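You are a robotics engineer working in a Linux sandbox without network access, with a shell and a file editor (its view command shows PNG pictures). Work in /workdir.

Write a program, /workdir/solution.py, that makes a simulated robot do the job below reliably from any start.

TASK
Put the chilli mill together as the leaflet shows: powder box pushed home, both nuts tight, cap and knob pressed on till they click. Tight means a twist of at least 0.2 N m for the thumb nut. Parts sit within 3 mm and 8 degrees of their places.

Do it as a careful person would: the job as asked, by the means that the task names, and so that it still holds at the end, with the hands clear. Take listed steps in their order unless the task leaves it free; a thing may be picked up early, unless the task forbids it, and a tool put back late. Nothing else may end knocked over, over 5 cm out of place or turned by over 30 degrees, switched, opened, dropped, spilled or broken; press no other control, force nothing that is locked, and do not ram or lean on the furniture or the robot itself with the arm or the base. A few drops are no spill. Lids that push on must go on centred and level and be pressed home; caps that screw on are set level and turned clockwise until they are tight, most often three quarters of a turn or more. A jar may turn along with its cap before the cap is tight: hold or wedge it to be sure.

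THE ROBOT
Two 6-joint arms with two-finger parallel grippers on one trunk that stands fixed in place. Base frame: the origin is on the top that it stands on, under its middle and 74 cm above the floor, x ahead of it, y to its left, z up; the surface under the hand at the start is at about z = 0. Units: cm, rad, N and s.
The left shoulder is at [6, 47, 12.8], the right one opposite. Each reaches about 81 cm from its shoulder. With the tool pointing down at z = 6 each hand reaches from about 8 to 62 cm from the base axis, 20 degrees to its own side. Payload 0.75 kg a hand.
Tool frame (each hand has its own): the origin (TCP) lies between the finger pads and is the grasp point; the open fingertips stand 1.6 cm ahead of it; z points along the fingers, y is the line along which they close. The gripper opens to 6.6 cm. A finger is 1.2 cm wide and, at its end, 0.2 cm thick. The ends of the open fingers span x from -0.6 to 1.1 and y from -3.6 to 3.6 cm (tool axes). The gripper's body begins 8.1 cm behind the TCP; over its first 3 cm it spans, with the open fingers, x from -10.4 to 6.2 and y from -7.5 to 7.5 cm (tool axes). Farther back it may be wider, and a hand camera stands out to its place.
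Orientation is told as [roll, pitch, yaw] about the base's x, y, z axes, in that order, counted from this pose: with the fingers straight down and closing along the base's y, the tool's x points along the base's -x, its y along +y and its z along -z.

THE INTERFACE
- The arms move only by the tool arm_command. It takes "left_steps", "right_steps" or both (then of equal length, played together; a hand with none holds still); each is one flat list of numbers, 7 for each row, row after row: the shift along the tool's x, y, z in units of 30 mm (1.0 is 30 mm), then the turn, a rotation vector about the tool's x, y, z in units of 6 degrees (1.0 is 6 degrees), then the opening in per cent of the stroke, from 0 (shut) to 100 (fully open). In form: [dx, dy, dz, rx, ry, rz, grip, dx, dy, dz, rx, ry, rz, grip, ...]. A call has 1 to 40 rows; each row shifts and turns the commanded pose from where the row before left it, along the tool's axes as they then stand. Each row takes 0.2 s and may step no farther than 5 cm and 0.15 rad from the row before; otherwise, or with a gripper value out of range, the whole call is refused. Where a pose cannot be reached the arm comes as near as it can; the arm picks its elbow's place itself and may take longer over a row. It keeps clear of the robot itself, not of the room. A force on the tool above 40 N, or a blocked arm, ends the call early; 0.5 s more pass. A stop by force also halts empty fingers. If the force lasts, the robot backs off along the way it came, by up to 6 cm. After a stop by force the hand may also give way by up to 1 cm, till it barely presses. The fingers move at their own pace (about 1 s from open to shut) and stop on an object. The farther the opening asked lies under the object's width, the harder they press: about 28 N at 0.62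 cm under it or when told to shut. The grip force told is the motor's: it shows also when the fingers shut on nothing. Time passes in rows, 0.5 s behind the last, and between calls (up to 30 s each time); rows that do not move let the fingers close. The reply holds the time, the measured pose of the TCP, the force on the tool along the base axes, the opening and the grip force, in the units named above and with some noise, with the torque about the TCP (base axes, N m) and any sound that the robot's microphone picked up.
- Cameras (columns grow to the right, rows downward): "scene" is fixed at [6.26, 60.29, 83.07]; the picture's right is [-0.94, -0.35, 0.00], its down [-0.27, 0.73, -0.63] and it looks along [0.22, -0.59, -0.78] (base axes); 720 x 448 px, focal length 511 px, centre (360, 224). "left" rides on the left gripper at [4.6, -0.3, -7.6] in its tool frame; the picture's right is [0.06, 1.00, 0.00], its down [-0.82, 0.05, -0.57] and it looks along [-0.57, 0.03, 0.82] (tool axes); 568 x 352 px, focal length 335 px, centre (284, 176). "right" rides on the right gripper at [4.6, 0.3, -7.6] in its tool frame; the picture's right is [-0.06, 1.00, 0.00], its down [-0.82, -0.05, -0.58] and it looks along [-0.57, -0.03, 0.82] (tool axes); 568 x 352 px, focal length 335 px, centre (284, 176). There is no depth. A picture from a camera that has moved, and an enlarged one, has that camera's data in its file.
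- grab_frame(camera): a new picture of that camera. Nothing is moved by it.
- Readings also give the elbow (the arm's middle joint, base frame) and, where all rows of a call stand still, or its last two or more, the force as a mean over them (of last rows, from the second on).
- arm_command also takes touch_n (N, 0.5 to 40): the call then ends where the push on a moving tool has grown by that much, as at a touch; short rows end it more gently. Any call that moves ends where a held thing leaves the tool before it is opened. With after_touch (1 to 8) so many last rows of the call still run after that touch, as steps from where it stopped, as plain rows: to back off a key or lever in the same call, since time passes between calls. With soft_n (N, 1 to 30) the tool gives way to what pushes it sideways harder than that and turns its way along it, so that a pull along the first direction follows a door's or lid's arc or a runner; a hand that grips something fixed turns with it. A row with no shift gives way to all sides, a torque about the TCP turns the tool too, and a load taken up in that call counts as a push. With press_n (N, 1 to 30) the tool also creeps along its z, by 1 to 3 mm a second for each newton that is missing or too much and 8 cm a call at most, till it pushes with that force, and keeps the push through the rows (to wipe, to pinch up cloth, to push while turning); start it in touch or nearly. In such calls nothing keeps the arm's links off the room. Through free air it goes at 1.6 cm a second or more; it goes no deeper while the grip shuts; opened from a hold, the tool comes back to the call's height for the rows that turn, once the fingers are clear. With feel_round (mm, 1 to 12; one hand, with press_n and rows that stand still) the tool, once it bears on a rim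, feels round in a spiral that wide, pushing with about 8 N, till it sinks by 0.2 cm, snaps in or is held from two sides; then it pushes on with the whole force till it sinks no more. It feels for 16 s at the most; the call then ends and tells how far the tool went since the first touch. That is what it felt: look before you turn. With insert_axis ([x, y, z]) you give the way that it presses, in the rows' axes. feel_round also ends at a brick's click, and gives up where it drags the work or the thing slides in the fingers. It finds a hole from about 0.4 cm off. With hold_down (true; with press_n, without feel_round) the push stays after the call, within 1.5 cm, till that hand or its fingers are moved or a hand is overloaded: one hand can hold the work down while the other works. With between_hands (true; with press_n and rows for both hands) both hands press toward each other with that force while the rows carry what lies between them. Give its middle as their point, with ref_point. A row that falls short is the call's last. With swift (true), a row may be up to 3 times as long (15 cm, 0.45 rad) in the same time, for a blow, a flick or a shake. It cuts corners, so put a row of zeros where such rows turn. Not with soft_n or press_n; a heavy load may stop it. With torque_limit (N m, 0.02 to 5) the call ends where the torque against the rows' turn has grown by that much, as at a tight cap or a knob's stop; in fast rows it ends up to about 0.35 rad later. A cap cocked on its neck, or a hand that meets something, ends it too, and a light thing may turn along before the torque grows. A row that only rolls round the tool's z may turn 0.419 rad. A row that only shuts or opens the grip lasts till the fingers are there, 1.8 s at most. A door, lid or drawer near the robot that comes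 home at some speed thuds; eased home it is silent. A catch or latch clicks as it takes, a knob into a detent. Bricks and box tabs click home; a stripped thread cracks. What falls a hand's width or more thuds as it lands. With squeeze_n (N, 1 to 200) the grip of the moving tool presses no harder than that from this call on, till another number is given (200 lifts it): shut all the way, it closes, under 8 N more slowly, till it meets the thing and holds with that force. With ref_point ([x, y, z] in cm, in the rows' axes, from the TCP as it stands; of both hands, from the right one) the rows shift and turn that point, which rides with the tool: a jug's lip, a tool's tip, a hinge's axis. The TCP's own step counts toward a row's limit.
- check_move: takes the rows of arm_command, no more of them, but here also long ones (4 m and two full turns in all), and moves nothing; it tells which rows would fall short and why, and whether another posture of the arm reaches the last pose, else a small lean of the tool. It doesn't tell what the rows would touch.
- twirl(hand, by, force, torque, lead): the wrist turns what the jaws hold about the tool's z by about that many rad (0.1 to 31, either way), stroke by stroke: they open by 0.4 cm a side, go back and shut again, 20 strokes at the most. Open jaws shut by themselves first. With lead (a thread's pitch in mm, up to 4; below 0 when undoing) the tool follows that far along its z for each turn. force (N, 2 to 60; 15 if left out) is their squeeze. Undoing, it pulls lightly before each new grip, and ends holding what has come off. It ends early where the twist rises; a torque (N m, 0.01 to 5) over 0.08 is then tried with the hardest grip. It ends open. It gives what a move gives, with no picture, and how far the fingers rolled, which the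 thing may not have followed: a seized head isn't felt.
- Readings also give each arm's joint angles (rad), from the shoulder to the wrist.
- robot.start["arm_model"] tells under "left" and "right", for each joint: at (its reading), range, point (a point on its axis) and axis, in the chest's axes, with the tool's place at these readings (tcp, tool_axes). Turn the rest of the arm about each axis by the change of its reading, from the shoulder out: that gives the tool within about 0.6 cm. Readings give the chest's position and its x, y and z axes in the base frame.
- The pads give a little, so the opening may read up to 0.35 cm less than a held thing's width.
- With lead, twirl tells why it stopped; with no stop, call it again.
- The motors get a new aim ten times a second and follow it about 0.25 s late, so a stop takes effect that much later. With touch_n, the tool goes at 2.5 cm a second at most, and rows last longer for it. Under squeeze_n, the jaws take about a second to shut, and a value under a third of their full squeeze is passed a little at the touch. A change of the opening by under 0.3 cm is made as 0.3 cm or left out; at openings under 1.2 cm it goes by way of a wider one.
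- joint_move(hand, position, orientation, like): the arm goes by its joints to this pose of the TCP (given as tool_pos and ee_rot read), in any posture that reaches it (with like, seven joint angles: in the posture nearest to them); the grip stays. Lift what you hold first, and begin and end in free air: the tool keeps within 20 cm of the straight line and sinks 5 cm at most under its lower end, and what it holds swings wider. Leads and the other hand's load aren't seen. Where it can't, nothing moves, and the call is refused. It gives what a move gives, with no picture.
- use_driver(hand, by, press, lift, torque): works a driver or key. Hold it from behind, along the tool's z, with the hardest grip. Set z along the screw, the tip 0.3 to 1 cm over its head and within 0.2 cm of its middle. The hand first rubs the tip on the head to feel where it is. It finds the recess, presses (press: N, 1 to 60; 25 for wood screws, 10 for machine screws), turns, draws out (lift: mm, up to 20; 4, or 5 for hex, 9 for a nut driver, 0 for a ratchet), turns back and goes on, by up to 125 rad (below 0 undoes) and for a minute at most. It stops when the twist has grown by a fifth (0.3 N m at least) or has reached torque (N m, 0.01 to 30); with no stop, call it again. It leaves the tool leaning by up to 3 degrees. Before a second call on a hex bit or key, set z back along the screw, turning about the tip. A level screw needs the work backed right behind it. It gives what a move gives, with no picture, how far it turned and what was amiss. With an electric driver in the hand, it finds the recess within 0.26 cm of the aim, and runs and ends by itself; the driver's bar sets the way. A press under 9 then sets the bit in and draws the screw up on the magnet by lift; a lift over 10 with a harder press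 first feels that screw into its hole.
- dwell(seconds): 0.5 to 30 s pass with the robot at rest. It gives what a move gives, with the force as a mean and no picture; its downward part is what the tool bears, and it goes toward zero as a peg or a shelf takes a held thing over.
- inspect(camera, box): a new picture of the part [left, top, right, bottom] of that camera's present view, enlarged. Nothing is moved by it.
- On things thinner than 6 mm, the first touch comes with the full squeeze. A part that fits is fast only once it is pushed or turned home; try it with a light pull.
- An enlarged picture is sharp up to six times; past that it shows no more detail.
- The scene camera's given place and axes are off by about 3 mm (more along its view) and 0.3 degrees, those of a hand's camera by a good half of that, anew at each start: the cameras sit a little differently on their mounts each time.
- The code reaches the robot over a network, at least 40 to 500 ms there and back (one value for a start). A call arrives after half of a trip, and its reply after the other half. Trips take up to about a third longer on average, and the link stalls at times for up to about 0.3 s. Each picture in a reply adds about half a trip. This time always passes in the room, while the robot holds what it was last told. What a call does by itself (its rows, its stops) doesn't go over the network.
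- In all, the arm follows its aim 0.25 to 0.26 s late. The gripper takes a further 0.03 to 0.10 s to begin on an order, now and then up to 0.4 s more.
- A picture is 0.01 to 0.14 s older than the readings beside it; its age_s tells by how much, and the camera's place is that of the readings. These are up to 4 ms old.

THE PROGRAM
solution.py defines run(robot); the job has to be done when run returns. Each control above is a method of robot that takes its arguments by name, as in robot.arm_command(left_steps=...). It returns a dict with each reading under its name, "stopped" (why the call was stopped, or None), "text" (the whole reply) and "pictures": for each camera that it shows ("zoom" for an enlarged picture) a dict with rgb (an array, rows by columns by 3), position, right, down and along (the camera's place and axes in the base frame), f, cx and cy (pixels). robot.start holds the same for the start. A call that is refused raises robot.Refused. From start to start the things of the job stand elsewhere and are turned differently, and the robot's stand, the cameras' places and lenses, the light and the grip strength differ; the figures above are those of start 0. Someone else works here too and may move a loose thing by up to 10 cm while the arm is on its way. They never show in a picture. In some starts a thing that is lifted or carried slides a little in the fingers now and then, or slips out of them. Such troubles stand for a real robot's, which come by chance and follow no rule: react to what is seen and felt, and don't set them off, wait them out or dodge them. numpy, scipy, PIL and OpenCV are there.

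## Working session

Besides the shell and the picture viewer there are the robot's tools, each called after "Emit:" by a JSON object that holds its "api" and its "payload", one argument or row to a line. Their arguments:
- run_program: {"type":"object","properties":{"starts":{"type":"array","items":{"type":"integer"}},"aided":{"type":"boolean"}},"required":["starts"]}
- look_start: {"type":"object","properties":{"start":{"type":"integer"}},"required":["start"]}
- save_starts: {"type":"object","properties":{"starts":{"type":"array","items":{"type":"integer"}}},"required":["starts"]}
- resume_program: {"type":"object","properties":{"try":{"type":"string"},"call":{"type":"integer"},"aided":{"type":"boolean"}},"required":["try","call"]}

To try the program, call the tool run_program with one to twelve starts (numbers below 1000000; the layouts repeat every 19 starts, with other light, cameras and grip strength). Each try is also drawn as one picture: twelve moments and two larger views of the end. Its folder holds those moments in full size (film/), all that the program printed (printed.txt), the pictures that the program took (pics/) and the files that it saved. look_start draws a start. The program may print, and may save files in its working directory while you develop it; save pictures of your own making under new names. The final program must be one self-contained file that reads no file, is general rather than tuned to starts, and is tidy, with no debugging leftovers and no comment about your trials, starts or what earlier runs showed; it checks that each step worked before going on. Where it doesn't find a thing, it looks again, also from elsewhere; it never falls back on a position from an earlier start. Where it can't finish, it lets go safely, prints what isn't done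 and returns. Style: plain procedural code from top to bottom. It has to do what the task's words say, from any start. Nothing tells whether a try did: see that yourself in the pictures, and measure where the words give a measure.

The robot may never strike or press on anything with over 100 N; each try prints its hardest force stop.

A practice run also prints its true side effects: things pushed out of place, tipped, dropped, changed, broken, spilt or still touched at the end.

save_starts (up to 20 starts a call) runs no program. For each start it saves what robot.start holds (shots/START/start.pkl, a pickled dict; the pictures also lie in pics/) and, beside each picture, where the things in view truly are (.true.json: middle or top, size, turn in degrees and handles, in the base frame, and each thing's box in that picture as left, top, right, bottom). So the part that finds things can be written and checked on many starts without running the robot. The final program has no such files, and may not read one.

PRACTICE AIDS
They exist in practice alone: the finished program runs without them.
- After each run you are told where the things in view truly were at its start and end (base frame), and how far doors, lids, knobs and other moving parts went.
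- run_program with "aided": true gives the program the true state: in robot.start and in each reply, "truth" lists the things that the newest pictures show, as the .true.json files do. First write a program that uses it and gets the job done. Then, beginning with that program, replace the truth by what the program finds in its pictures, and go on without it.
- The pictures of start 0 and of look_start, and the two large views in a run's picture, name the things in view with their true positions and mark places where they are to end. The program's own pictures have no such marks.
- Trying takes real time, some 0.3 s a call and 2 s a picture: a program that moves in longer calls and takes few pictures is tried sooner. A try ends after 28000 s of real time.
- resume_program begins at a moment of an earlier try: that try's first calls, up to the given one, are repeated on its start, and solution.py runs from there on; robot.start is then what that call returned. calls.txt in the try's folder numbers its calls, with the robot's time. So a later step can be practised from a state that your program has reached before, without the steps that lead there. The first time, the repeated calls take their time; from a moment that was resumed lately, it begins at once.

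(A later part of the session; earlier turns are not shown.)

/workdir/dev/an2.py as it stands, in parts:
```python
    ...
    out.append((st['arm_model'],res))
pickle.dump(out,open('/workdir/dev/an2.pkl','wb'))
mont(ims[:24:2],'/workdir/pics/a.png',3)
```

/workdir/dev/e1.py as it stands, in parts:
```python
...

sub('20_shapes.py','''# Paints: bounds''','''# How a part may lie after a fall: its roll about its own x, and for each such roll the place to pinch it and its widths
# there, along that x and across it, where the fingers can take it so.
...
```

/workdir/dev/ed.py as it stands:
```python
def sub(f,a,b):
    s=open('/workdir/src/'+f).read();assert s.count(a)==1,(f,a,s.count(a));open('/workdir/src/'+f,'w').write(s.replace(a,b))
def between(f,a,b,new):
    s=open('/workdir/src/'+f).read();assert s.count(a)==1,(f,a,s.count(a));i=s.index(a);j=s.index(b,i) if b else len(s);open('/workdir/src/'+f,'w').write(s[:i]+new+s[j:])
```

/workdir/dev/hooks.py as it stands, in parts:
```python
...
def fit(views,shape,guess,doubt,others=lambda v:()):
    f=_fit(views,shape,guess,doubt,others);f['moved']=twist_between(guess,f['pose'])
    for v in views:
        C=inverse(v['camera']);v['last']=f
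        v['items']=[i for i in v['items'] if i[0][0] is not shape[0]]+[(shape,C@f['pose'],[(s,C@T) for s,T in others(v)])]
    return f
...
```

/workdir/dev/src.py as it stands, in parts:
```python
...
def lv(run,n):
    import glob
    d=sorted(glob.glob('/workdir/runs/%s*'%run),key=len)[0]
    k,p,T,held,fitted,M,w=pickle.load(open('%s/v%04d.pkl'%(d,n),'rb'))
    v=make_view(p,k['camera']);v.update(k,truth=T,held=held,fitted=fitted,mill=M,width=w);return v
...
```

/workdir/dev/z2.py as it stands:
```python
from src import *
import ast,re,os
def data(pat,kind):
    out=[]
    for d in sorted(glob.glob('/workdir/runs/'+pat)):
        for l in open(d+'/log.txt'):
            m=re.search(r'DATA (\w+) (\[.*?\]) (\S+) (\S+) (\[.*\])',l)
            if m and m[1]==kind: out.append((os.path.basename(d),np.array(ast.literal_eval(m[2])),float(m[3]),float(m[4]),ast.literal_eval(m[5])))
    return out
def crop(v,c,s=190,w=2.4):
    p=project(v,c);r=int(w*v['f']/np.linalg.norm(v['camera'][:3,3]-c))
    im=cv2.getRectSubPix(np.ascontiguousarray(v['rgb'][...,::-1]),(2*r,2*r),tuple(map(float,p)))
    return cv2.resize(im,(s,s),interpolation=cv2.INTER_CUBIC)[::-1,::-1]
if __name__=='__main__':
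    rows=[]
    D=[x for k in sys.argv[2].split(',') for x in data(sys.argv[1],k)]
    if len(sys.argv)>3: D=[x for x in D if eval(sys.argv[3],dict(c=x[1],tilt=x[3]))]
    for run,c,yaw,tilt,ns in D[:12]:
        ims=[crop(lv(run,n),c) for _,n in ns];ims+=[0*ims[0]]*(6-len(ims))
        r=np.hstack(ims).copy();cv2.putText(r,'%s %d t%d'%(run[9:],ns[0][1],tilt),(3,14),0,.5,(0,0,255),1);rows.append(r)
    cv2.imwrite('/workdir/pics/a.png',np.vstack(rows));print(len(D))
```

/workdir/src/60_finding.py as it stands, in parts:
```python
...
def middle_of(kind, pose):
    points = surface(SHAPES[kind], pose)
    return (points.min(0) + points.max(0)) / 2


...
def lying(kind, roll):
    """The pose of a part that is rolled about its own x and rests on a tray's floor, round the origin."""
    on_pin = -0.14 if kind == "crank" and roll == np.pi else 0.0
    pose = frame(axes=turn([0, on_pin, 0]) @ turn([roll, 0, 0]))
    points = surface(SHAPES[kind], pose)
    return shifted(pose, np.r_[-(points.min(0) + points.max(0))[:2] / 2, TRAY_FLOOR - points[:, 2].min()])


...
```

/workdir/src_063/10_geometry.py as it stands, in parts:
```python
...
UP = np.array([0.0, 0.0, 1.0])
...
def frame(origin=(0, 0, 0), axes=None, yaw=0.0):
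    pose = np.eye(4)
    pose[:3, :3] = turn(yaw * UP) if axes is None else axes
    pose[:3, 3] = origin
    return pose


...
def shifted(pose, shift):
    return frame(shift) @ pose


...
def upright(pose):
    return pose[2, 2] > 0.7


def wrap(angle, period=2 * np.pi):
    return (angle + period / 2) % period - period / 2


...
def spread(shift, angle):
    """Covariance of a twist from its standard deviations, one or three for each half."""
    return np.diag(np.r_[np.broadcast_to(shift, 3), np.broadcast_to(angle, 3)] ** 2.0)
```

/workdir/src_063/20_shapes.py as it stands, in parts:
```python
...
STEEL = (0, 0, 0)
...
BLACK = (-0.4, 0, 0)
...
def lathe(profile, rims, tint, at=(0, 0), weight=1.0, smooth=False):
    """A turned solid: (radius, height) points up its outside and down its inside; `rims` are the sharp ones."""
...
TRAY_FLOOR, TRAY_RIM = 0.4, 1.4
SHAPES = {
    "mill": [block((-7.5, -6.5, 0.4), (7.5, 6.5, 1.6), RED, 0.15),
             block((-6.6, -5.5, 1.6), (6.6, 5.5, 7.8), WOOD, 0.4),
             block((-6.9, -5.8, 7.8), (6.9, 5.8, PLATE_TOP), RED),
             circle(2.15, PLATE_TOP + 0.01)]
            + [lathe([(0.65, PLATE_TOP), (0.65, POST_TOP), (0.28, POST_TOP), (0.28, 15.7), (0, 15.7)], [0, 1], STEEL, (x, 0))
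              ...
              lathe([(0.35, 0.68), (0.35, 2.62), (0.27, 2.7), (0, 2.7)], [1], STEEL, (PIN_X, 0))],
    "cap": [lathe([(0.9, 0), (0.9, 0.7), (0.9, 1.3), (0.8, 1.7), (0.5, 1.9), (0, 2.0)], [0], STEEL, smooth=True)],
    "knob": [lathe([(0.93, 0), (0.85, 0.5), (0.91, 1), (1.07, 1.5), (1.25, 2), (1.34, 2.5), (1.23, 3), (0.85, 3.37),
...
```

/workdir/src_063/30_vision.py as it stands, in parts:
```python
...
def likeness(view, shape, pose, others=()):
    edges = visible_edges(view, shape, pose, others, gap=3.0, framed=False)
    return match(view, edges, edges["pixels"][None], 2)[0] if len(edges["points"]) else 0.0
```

View /workdir/pics/a.png

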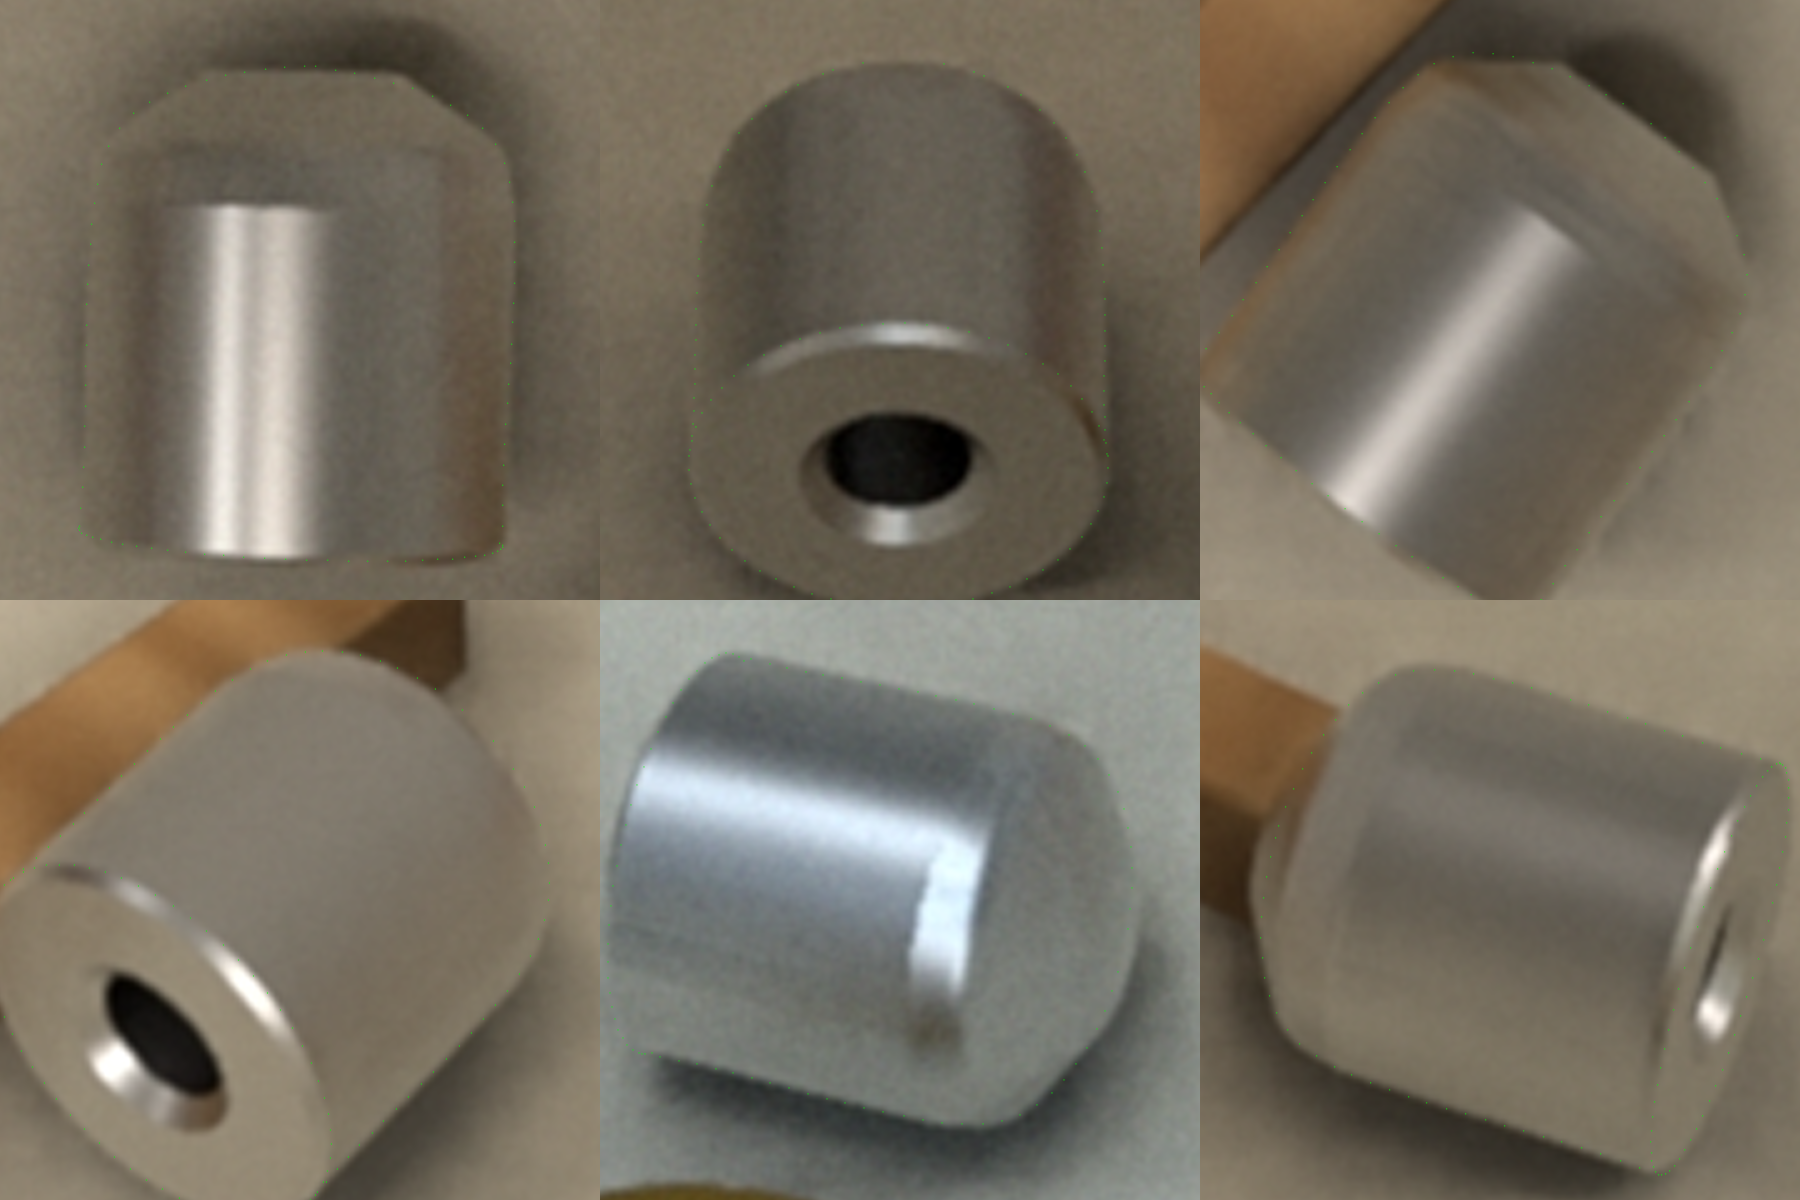

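```bash
cd /workdir && python3 - <<'E'
import sys; sys.path.insert(0,'/workdir/dev')
from ed import *
sub('20_shapes.py','''(0.5, 1.9), (0, 2.0)], [0], STEEL, smooth=True)],''','''(0.5, 1.9), (0, 2.0)], [0], STEEL, smooth=True),
            lathe([(0.31, 0.1), (0.42, 0), (0.9, 0)], [], STEEL, weight=0.0),
            lathe([(0, 0.1), (0.31, 0.1)], [1], BLACK, weight=2.0)],''')
E
cd dev && cat > b2.py <<'E'
from z2 import *
import time
def stances(kind):
    out=[frame(TRAY_FLOOR*UP)]
    n=12 if kind=='cap' else 6
    for y in np.arange(n)*np.pi/6: out.append(frame(yaw=y)@lying(kind,np.pi/2))
    return out
def study(views,kind,at):
    res=[]
    for st in stances(kind):
        mid=middle_of(kind,st);g=shifted(st,np.r_[at[:2]-mid[:2],-0.2]);sc=[];ps=[]
        for v in views:
            t=.012 if upright(st) else .04
            f=fit([v],SHAPES[kind],g,spread((.4,.4,.3),(t,t,.001 if upright(st) else .15)))
            sc.append((f['share'],likeness(v,SHAPES[kind],f['pose'])));ps.append(f['pose'])
        res.append((np.array(sc),st,ps))
    return res
if __name__=='__main__':
  out=[]
  for kind in sys.argv[1:]:
    for run,c,yaw,tilt,ns in data('06[45]*',kind):
        V=[lv(run,n) for t,n in ns if t=='side'];t0=time.time()
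        res=study(V,kind,c+[.2,-.2,0]);out.append((kind,run,ns[0][1],c,yaw,tilt,res))
        s=np.array([r[0].sum(1).mean() for r in res]);b=s.argmax()
        ax=[np.degrees(np.arctan2(p[1,0],p[0,0])) for p in res[b][2]]
        far=[x for i,x in enumerate(s) if i!=b and (i==0 or b==0 or abs(wrap((i-b)*30,360 if kind=='cap' else 180))>45)]
        ok=(b==0)==(tilt<30) and (b==0 or abs(wrap(np.median(wrap(np.array(ax)-yaw,180)),180))<8)
        print(kind,run[9:],ns[0][1],int(tilt),'tray' if c[2]>1.15 else 'mat ',len(V),'ok ' if ok else 'BAD','%.2f next %.2f'%(s[b],max(far)),res[b][0].sum(1),'' if b==0 else wrap(np.array(ax)-yaw,180).round(),'%.0fs'%(time.time()-t0))
  pickle.dump(out,open('/tmp/b2_%s.pkl'%sys.argv[1],'wb'))
E
(python3 b2.py cap > /tmp/cap.txt 2>&1 & python3 b2.py spacer > /tmp/sp.txt 2>&1; wait); cat /tmp/cap.txt /tmp/sp.txt
```

```text
cap 124 25 0 tray 3 ok  1.40 next 0.88 [1.27 1.48 1.45]  2s
cap 128 25 0 tray 3 ok  1.50 next 0.97 [1.25 1.55 1.69]  2s
cap 135 25 0 tray 3 ok  1.29 next 0.84 [1.24 1.29 1.34]  3s
cap 140 25 0 tray 3 ok  1.44 next 0.89 [1.34 1.37 1.61]  2s
cap 140 62 0 mat  3 ok  1.28 next 0.83 [1.16 0.93 1.73]  2s
cap 140 95 87 tray 3 ok  1.39 next 0.77 [1.55 1.49 1.13] [4. 6. 8.] 2s
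cap 140 124 0 mat  3 ok  1.26 next 0.99 [1.42 1.25 1.11]  3s
cap 140 154 87 tray 3 ok  1.45 next 0.83 [1.46 1.54 1.33] [-5. -7. -6.] 2s
cap 140 183 87 tray 3 ok  1.56 next 0.95 [1.69 1.42 1.56] [-6. -4. -7.] 3s
cap 152 25 0 tray 3 ok  1.28 next 0.73 [1.3  1.39 1.16]  2s
cap 124 67 0 tray 3 ok  1.42 next 0.87 [1.24 1.54 1.48]  2s
cap 124 103 0 mat  3 ok  1.09 next 0.79 [1.31 0.7  1.26]  3s
cap 124 133 87 tray 3 ok  1.58 next 0.88 [1.67 1.41 1.65] [-8. -5. -8.] 2s
cap 124 159 87 mat  3 ok  1.44 next 1.06 [1.54 1.57 1.2 ] [6. 7. 6.] 2s
cap 124 183 87 mat  3 ok  1.36 next 1.04 [1.32 1.63 1.13] [5. 6. 6.] 2s
cap 124 208 87 mat  3 ok  1.37 next 0.97 [1.31 1.69 1.1 ] [5. 5. 6.] 2s
cap 128 67 0 tray 3 ok  1.50 next 0.93 [1.33 1.57 1.59]  2s
cap 128 105 87 mat  3 ok  1.63 next 1.17 [1.64 1.59 1.66] [-0. -3. -2.] 2s
cap 128 130 90 tray 3 ok  1.57 next 1.15 [1.4  1.67 1.63] [ 1. -0.  2.] 2s
cap 128 157 87 mat  3 ok  1.49 next 1.02 [1.69 1.61 1.17] [-7. -6. -9.] 2s
cap 128 186 87 tray 3 ok  1.49 next 1.07 [1.24 1.76 1.48] [-7. -8. -5.] 2s
cap 128 215 87 mat  3 ok  1.51 next 0.99 [1.5  1.51 1.53] [4. 7. 4.] 2s
cap 135 56 0 tray 3 ok  1.30 next 0.80 [1.26 1.28 1.37]  2s
cap 135 97 0 mat  3 ok  1.09 next 0.76 [1.21 0.92 1.13]  2s
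cap 135 130 87 tray 3 ok  1.50 next 1.01 [1.37 1.56 1.57] [-0. -1.  1.] 2s
cap 135 159 87 mat  3 ok  1.63 next 0.93 [1.65 1.68 1.55] [-3.  0. -1.] 2s
cap 135 184 87 tray 3 ok  1.48 next 0.81 [1.52 1.44 1.48] [0. 1. 2.] 2s
cap 135 209 87 mat  3 ok  1.53 next 0.94 [1.29 1.66 1.62] [-2. -2. -1.] 2s
cap 136 73 0 tray 3 ok  1.30 next 0.81 [1.14 1.47 1.28]  2s
cap 136 117 0 mat  3 ok  0.95 next 0.71 [1.01 0.8  1.03]  2s
cap 136 146 89 tray 3 ok  1.30 next 0.72 [1.3  1.31 1.29] [2. 3. 3.] 2s
cap 136 171 87 tray 3 ok  1.39 next 0.88 [1.53 0.97 1.67] [6. 6. 7.] 2s
cap 136 196 87 tray 3 ok  1.33 next 0.84 [1.41 0.92 1.67] [6. 6. 7.] 2s
cap 136 221 87 tray 3 ok  1.26 next 0.84 [1.32 0.74 1.72] [ 6. 15.  7.] 2s
cap 152 56 0 tray 3 ok  1.29 next 0.83 [1.27 1.37 1.23]  2s
cap 152 97 0 mat  3 ok  1.24 next 0.90 [1.05 0.89 1.77]  2s
cap 152 128 87 tray 3 ok  1.30 next 0.79 [1.34 1.45 1.11] [3. 5. 5.] 2s
cap 152 154 0 mat  3 ok  1.14 next 0.79 [1.27 0.93 1.21]  2s
cap 152 187 87 tray 3 ok  1.49 next 0.84 [1.71 1.32 1.45] [-1. -1. -1.] 2s
cap 152 216 87 mat  3 ok  1.56 next 0.89 [1.59 1.56 1.54] [-1.  0.  0.] 2s
spacer 124 42 0 tray 3 ok  1.27 next 0.77 [1.27 1.16 1.37]  2s
spacer 128 42 0 tray 3 ok  1.42 next 0.87 [1.49 1.41 1.35]  2s
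spacer 135 42 0 tray 3 ok  1.13 next 0.54 [1.17 1.   1.23]  2s
spacer 140 198 0 tray 3 ok  1.20 next 0.59 [1.13 1.21 1.26]  2s
spacer 140 243 0 mat  3 ok  2.04 next 1.13 [2.07 2.04 2.01]  2s
spacer 140 273 90 tray 3 ok  1.25 next 0.47 [1.12 1.1  1.54] [ 3. -0. -1.] 2s
spacer 152 42 0 tray 3 ok  1.24 next 0.68 [1.14 1.27 1.3 ]  2s
spacer 124 223 0 tray 3 ok  1.23 next 0.76 [1.28 1.17 1.24]  2s
spacer 124 259 0 mat  3 ok  1.96 next 1.04 [1.93 2.02 1.93]  2s
spacer 124 292 90 tray 3 ok  0.96 next 0.51 [1.02 0.38 1.46] [ 0. -4. -0.] 2s
spacer 124 315 90 tray 3 ok  0.95 next 0.80 [0.96 0.49 1.39] [ 0.  7. -0.] 2s
spacer 124 338 90 tray 3 ok  1.12 next 0.65 [1.09 0.92 1.34] [-0.  1.  1.] 2s
spacer 124 367 90 mat  3 ok  1.80 next 0.64 [1.61 1.83 1.95] [ 1. -0. -2.] 2s
spacer 128 230 0 tray 3 ok  1.33 next 0.82 [1.43 1.26 1.29]  2s
spacer 128 271 0 mat  3 ok  2.08 next 1.11 [2.01 2.11 2.12]  2s
spacer 128 304 90 tray 3 ok  1.33 next 0.87 [1.36 1.17 1.47] [-1. -4.  1.] 2s
spacer 128 333 90 tray 3 ok  1.33 next 0.69 [1.23 1.45 1.32] [-1. -2.  0.] 2s
spacer 128 362 90 tray 3 ok  1.27 next 0.71 [1.41 1.16 1.25] [-0.  1. -1.] 2s
spacer 128 391 90 mat  3 ok  1.76 next 0.49 [1.66 1.8  1.82] [-0.  1. -1.] 2s
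spacer 135 224 0 tray 3 ok  1.16 next 0.55 [1.19 1.01 1.28]  2s
spacer 135 269 0 mat  3 ok  1.99 next 1.03 [1.97 2.05 1.94]  2s
spacer 135 299 90 tray 3 ok  1.20 next 0.46 [1.37 1.03 1.2 ] [-1.  0. -2.] 2s
spacer 135 325 90 mat  3 ok  1.72 next 0.58 [1.52 1.87 1.76] [ 1. -1.  1.] 1s
spacer 135 351 90 tray 3 ok  1.15 next 0.35 [1.27 0.9  1.27] [ 1.  0. -3.] 2s
spacer 135 380 90 mat  3 ok  1.71 next 0.55 [1.7  1.62 1.79] [-1.  0. -1.] 2s
spacer 136 236 0 tray 3 ok  1.20 next 0.68 [1.02 1.25 1.33]  2s
spacer 136 273 0 mat  3 ok  1.89 next 1.00 [1.83 2.01 1.83]  1s
spacer 136 302 90 tray 3 ok  1.15 next 0.41 [1.11 1.11 1.22] [ 1.  1. -3.] 1s
spacer 136 327 90 mat  3 ok  1.76 next 0.54 [1.59 1.88 1.8 ] [ 1. -1.  0.] 2s
spacer 136 352 90 mat  3 ok  1.70 next 1.36 [1.63 1.77 1.71] [ 1. -1.  1.] 2s
spacer 136 378 90 mat  3 ok  1.70 next 0.56 [1.74 1.79 1.57] [ 0. -0. -0.] 2s
spacer 152 231 0 tray 3 ok  1.26 next 0.70 [1.11 1.28 1.39]  2s
spacer 152 272 0 mat  3 ok  1.98 next 1.15 [2.02 2.06 1.85]  1s
spacer 152 303 90 tray 3 ok  1.17 next 0.75 [0.91 1.13 1.46] [-2. -2. -1.] 2s
spacer 152 328 90 mat  3 ok  1.71 next 1.59 [1.67 1.79 1.68] [1. 0. 0.] 2s
spacer 152 353 90 tray 3 ok  1.20 next 0.62 [1.37 1.01 1.23] [-2.  1. -2.] 2s
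spacer 152 379 90 mat  3 ok  1.69 next 0.86 [1.89 1.62 1.55] [-2.  1. -2.] 2s
```

```bash
cd /workdir && ls && ls src dev && wc -l src/*.py && cat build.sh && cat src/60_finding.py
```

```text
__pycache__
build.sh
dev
pics
runs
shots
solution.py
src
src_049
src_052
src_053
src_057
src_063
start0
dev:
a5.py
a6.py
a7.py
an1.py
an2.pkl
an2.py
an3.py
an4.py
b1.py
b2.py
basic.py
c1.py
c10.py
c11.py
c2.py
c3.py
c4.py
c5.py
c6.py
c7.py
c8.py
c9.py
cams.pkl
d1.py
d2.py
dl.sh
e1.py
e2.py
e3.py
e4.py
ed.py
edges0.py
f1.py
f2.py
f3.py
f4.py
f5.py
f6.py
g1.py
g2.py
g3.py
g4.py
g5.py
g6.py
g7.py
hooks.py
k1.py
k10.py
k11.py
k2.py
k3.py
k4.py
k5.py
k6.py
k7.py
k8.py
k9.py
kin.py
last.sh
lay.py
lib0.py
m103.pkl
m2.py
m_mill.py
m_parts.py
meas.py
mem.sh
mont.py
none.py
ov.py
s1.py
s2.py
s3.py
s4.py
s5.py
src.py
sum.sh
t1.py
t2.py
t3.py
v1.py
x1.py
z1.py
z2.py
z3.py

src:
00_head.py
10_geometry.py
20_shapes.py
30_vision.py
40_arms.py
50_calib.py
60_finding.py
65_mill.py
70_taking.py
75_fitting.py
80_steps.py
90_run.py
    10 src/00_head.py
    86 src/10_geometry.py
   128 src/20_shapes.py
   353 src/30_vision.py
   313 src/40_arms.py
   104 src/50_calib.py
   296 src/60_finding.py
   118 src/65_mill.py
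   278 src/70_taking.py
   137 src/75_fitting.py
   303 src/80_steps.py
    63 src/90_run.py
  2189 total
#!/bin/bash
# usage: build.sh [dev files...]   (no arguments: the clean program)
cd /workdir
cat src/*.py > solution.py
if [ $# -gt 0 ]; then cat dev/hooks.py >> solution.py; for f in "$@"; do cat dev/$f >> solution.py; done; fi
python3 -m py_compile solution.py && wc -l solution.py
# ---------------------------------------------------------------- finding things

SIDE = {"left": 1, "right": -1}
HIGH = 24.0                                 # at this height the empty fingers clear everything on the table
STANCES = ((0, 7), (0.25, 11), (0.45, 16))  # for a look at the mill: the hand's lean, and how far it stands back

# How each thing is sought: the height of its foot, the yaws to try, and the least rating that counts as found.
SOUGHT = {
    "mill": (0.0, np.arange(18) * np.pi / 18, 1.1),
    "tray": (0.0, np.radians(np.arange(-12, 13, 4)), 1.3),
    "box": (TRAY_FLOOR, np.arange(24) * np.pi / 12, 1.0),
    "spindle": (TRAY_FLOOR + 0.4, np.arange(6) * np.pi / 12, 1.6),
    "ring": (TRAY_FLOOR, [0], 1.0),
    "hopper": (TRAY_FLOOR, [0], 1.0),
    "bar": (1.2, np.arange(18) * np.pi / 18, 1.35),
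    "nut": (TRAY_FLOOR, [0], 1.4),
    "spacer": (TRAY_FLOOR, [0], 1.0),
    "crank": (0.9, np.arange(24) * np.pi / 12, 1.1),
    "cap": (TRAY_FLOOR, [0], 0.3),
    "knob": (TRAY_FLOOR, [0], 1.8),
}
FAINT = ("spacer", "cap")                   # on their sides these hardly stand out from the tray


def kind_of(name):
    return name.split()[-1]


def on_bench(points):
    """Where the mill may stand: within reach, and short of the leaflet with its pictures of it."""
    return (points[..., 0] > 4) & (points[..., 0] < 47) & (np.abs(points[..., 1]) < 60)


def open_ground(points):
    """Where a loose part may lie: within reach, and clear of the mill, the arms' feet and the leaflet behind the trays."""
    from_trays = points - np.mean([state["things"][hand + " tray"][:3, 3] for hand in HANDS], axis=0)
    taken = (from_trays[..., 0] > 16) & (np.abs(from_trays[..., 1]) < 29)
    taken |= (np.abs(carry(inverse(mill_place()), points)[..., :2]) < (7.5, 6.5)).all(-1)
    for arm in state["arms"].values():
        taken |= np.linalg.norm((points - arm["shoulder"])[..., :2], axis=-1) < 11
    return ~taken & (points[..., 0] > 4) & (points[..., 0] < 60) & (np.abs(points[..., 1]) < 60)


def park(hand):
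    travel(hand, hand_pose((20, SIDE[hand] * 33, 27), 0.0), HIGH, opening=STROKE)


def make_room(hand):
    if np.linalg.norm(tool(hand)[:2, 3] - mill_place()[:2, 3]) < 24:
        park(hand)


def lookout(hand, x, y):
    """Look down on the table round a point, from high up."""
    pose = hand_pose((x - 12, y, 30), 0.0)
    while posture(hand, pose) is None:
        shoulder = state["arms"][hand]["shoulder"]
        away = np.linalg.norm(pose[:2, 3] - shoulder[:2])
        pose = shifted(pose, np.sign(30 - away) * heading(bearing_from(hand, pose[:3, 3])))
        pose = hand_pose(pose[:3, 3], np.arctan2(y - pose[1, 3], x - pose[0, 3]))
    travel(hand, pose, HIGH, opening=STROKE)
    return look(hand)


def learn_white(view):
    """Take the camera's colour cast from the tray that fills most of this view."""
    pixels = np.argwhere(view["covered"][::4, ::4] == 0)[:, ::-1] * 4
    spots = on_level(view, pixels, TRAY_FLOOR)
    column, row = pixels[(spots[:, 0] < 45) & (np.abs(np.abs(spots[:, 1]) - 28) < 17)].T
    tones = view["tones"][row, column]
    view["white"] = np.median(tones[tones[:, 0] > np.percentile(tones[:, 0], 90) - 0.35], axis=0)
    state["arms"][view["hand"]]["white"] = view["white"]


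def sought_as(kind, pose):
    """The shape by which a thing is known in this pose: the upright spindle together with its stand."""
    return "stand" if kind == "spindle" and upright(pose) else kind


def middle_of(kind, pose):
    points = surface(SHAPES[kind], pose)
    return (points.min(0) + points.max(0)) / 2


def rating(view, kind, found):
    pose = found["pose"]
    whole = sought_as(kind, pose)
    marked = "burr" if whole == "spindle" else whole
    return (likeness(view, SHAPES[whole], pose) + found["share"]) * paint_share(view, SHAPES[marked], PAINTS[marked], pose)


def least_rating(kind, pose, again):
    """The rating at which a thing counts as found, or as seen again where it has been found."""
    if upright(pose):
        return SOUGHT[kind][2] * (0.8 if again else 1.0)
    return {"spacer": 0.45, "cap": 0.22, "spindle": 0.7}.get(kind, 1.1) * (0.55 if again else 1.0)


def fit_thing(view, kind, guess, shift, height, tilt=None):
    """Fit a thing that lies on the table, with these doubts of its place, its height and its tilt."""
    tilt = tilt or ({"crank": 0.18, "bar": 0.03}.get(kind, 0.012) if upright(guess) else 0.06)
    yaw = 0.001 if len(SOUGHT[kind][1]) == 1 and tilt_of(guess) < 0.5 else 0.1
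    return fit([view], SHAPES[sought_as(kind, guess)], guess, spread((shift, shift, height), (tilt, tilt, yaw)))


def lying(kind, roll):
    """The pose of a part that is rolled about its own x and rests on a tray's floor, round the origin."""
    on_pin = -0.14 if kind == "crank" and roll == np.pi else 0.0
    pose = frame(axes=turn([0, on_pin, 0]) @ turn([roll, 0, 0]))
    points = surface(SHAPES[kind], pose)
    return shifted(pose, np.r_[-(points.min(0) + points.max(0))[:2] / 2, TRAY_FLOOR - points[:, 2].min()])


def spot(view, kind, allowed=open_ground, height=0.3, tilt=None, fallen=False, again=False):
    """The pose of the best thing of this kind in the view, or None. It has to stand upright unless it may have fallen."""
    stances = [(frame(SOUGHT[kind][0] * UP), SOUGHT[kind][1])]
    for roll in TUMBLES.get(kind, ()) if fallen else ():
        count = 32 if kind in ("spindle", "bar", "crank") else 1 if roll == np.pi else 12
        stances.append((lying(kind, roll), np.arange(count) * 2 * np.pi / count))
    best, pose = 0.0, None
    for stance, yaws in stances:
        whole, faint = sought_as(kind, stance), kind in FAINT and not upright(stance)
        where = (lambda spots: allowed(spots) & (bare_round(view, spots) > 0.95)) if faint else allowed
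        for guess in scan(view, SHAPES[whole], PAINTS[whole], stance, yaws, where, 4):
            found = fit_thing(view, kind, guess, 0.4 + height / 2, height, tilt)
            merit = rating(view, kind, found) * (0.85 if faint else 1.0)
            if merit > max(best, least_rating(kind, found["pose"], again)):
                best, pose = merit, found["pose"]
    return pose


def hand_shape(width, tips=((0.9, 0.8, -0.5, 1.5),)):
    """The hand as blocks, each told by half its width, its thickness and its two ends; the tips ample if not given."""
    steps = (*tips, (1.3, 2.2, -3.0, -0.5), (1.8, 4.0, -8.1, -3.0))
    return [block((-10.4, -7.5, -16), (6.2, 7.5, -8.1), BLACK)] + [
        block((-wide, side * width / 2, back), (wide + 0.2, side * (width / 2 + thick), front), BLACK)
        for wide, thick, back, front in steps for side in (-1, 1)]


def built(but=None):
    """The mill with the parts that are on it, as one shape."""
    return SHAPES["mill"] + [solid for name, seat in state["fitted"].items() if name != but
                             for solid in placed(SHAPES[kind_of(name)], seat)]


def in_the_way(view, but=None):
    """What may hide something in this view: the other hand, and the parts that are held."""
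    hand = other(view["hand"])
    tapered = ((0.2, 0.3, 1.1, 1.6), (0.4, 0.5, 0.4, 1.1), (0.65, 0.8, -0.5, 0.4))
    solids = [(hand_shape(state["arms"][hand]["width"], tapered), tool(hand))]
    for holder, arm in state["arms"].items():
        if arm["held"] and arm["held"]["name"] != but:
            solids.append((SHAPES[kind_of(arm["held"]["name"])], tool(holder) @ arm["held"]["pose"]))
    return solids


def fit_mill(view, guess, slack=0.0):
    """Fit the mill near the guess; tells too how far that is from where it is taken to be, in standard deviations."""
    rows, noise = seeming_motion(view)
    doubt = rows @ state["doubt"] @ rows.T + 2 * noise
    found = fit([view], built(), guess, doubt + spread((slack, slack, 0), (0, 0, slack / 10)), in_the_way)
    miss = twist_between(mill_place(), found["pose"])
    return dict(found, surprise=np.sqrt(miss @ np.linalg.solve(doubt + 2 * found["doubt"], miss)))


def sight_mill(view, learning=True):
    """The mill's pose as this view shows it, or None. It is sought farther off unless it shows clearly where it was."""
    def merit(found):
        red = paint_share(view, SHAPES["mill"], RED_PAINT, found["pose"])
        return (found["count"] > 20) * red * found["share"] - 0.08 * (found["surprise"] > 3)

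    known = mill_place()
    fits = [fit_mill(view, known, 0.4)]
    if merit(fits[0]) < 0.55:
        fits.append(fit_mill(view, known, 1.8))
        anywhere = spot(view, "mill", on_bench, 1.0, 0.04)
        if anywhere is not None:
            yaw = yaw_of(known) + wrap(yaw_of(anywhere) - yaw_of(known), np.pi)
            fits.append(fit_mill(view, frame((*anywhere[:2, 3], 0), yaw=yaw), 1.1))
    found = max(fits, key=merit)
    if merit(found) < 0.42:
        set_mill_place(known, 1.0, 0.05)
        return None
    if found["surprise"] > 3:
        set_mill_place(found["pose"], 1.0, 0.1)
    return learn(view, found) if learning or found["surprise"] > 3 else found["pose"]


def view_mill(hand, yaw, stances):
    """Look at the mill with the camera facing about that way; tells the view and the mill's pose in it."""
    centre = mill_place()[:3, 3]
    inward = -heading(bearing_from(hand, centre))
    for lean, back, nearer in [(lean, back, nearer) for nearer in range(0, 16, 3) for lean, back in stances]:
        pose = hand_pose(centre + (24 - 6 * lean) * UP - back * heading(yaw) + nearer * inward, yaw, lean)
        if posture(hand, pose) is not None and pose[0, 3] > 9:
            travel(hand, pose, HIGH)
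            view = look(hand)
            return view, sight_mill(view)
    return None, None


def label_shows(view, mill):
    """Whether the face at the mill's -y bears the light label; None if the view doesn't show that face."""
    across, up = np.meshgrid(np.linspace(-1, 1, 16), np.linspace(0, 1, 4))
    lightness = []
    for x, z, percentile in ((3.2 * across, 5.6 + up, 70), (4.2 * np.sign(across) + 1.8 * across, 3 + 3 * up, 50)):
        points = carry(mill, np.dstack([x, 0 * x + FACE_Y, z]).reshape(-1, 3))
        pixels = project(view, points)
        seen = in_sight(view, pixels)
        if unit(points.mean(0) - view["camera"][:3, 3]) @ mill[:3, 1] < 0.3 or seen.mean() < 0.35:
            return None
        lightness.append(np.percentile(sample(view["tones"], pixels[None, seen])[0, :, 0], percentile))
    return bool(lightness[0] - lightness[1] > 0.47)


def study_mill(hand):
    """Find the mill, calibrate this hand on it from several sides, and tell its front from its back if they show."""
    for x, y in ((32, 3 * SIDE[hand]), (36, -6 * SIDE[hand]), (22, 0), (32, 12 * SIDE[hand]), (44, 0)):
        if sight_mill(lookout(hand, x, y)) is not None:
            break
    else:
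        raise Trouble("the mill was not found")
    toward = bearing_from(hand, mill_place()[:3, 3]) + 0.5 * SIDE[hand]
    square = toward + np.clip(wrap(yaw_of(mill_place()) + np.pi / 2 - toward, np.pi), -1.0, 1.0)
    for yaw, stances in ((square, STANCES[::-1]), (square + (0.9 if square < toward else -0.9), STANCES)):
        view, mill = view_mill(hand, yaw, stances)
        for half_turn in (0, np.pi) if mill is not None else ():
            label = label_shows(view, mill @ frame(yaw=half_turn))
            if label is not None and not state["front known"]:
                state["mean"][-1] += half_turn + np.pi * (not label)
                state["front known"] = True


def study_tray(hand):
    """Find the hand's tray and keep a view that is centred on it."""
    for x, y in ((33, mill_place()[1, 3] + 29 * SIDE[hand]), (33, 22 * SIDE[hand]), (33, 36 * SIDE[hand])):
        view = lookout(hand, x, y)
        tray = spot(view, "tray", lambda points: SIDE[hand] * points[:, 1] > 8)
        if tray is not None:
            state["things"][hand + " tray"] = tray
            return
    raise Trouble("the %s tray was not found" % hand)


def survey():
    """Find the mill and the trays and calibrate both hands, all from scratch."""
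    start_calibration()
    set_mill_place(frame((32, 0, 0)), 0.1, 0.01)
    state.update({"front known": False, "watcher": None})
    for hand in HANDS[::-1]:
        learn_white(lookout(hand, 32, 32 * SIDE[hand]))
    for hand in HANDS:
        study_mill(hand)
        study_tray(hand)
    for hand in HANDS:
        if not state["front known"]:
            make_room(other(hand))
            study_mill(hand)
    insist(state["front known"], "the mill's front was not told from its back")


def watch(hand, point, yaw, distance, leans=(0.0, 0.2, 0.4, 0.6)):
    """Aim the hand's camera at a point from that far off, facing `yaw`, with the first lean that is within reach."""
    for lean in leans:
        pose = hand_pose(point, yaw, lean) @ frame((0.47 * distance - 4.6, 0, 7.6 - 0.88 * distance))
        if posture(hand, pose) is not None:
            travel(hand, pose, HIGH, opening=STROKE)
            return True
    return False


def without_mill(view):
    """The view with the mill blanked out, as its studs look like small parts."""
    widened = project(view, surface(built(), mill_place()))[:, None] + [(-9, -9), (-9, 9), (9, -9), (9, 9)]
    cv2.fillConvexPoly(view["covered"], cv2.convexHull(widened.reshape(-1, 2).astype(np.int32)), 1)
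    return view


def search_for(hand, kind):
    """Look over the hand's side of the table for a part, first round its tray; tells the view and the part's pose.

    Where something has gone wrong with such a part, a closer look tells whether it has fallen over."""
    (x, y), fallen = state["things"][hand + " tray"][:2, 3], kind in state["upset"]
    for dx, dy in ((1, 0), (8, -9), (8, 9), (-9, -9), (-9, 9), (16, 0), (0, -20), (0, 20), (-16, 0)):
        view = without_mill(lookout(hand, x + dx, np.clip(y + dy * SIDE[hand], -52, 52)))
        pose = spot(view, kind, fallen=fallen)
        if pose is not None and fallen:
            middle = middle_of(kind, pose)
            lookout(hand, *middle[:2])
            pose = spot(look(hand, middle, 2.5), kind, lambda spots: np.linalg.norm((spots - middle)[:, :2], axis=1) < 3,
                        fallen=True, again=True)
        if pose is not None:
            return view, pose
    raise Trouble("the %s was not found" % kind)
```

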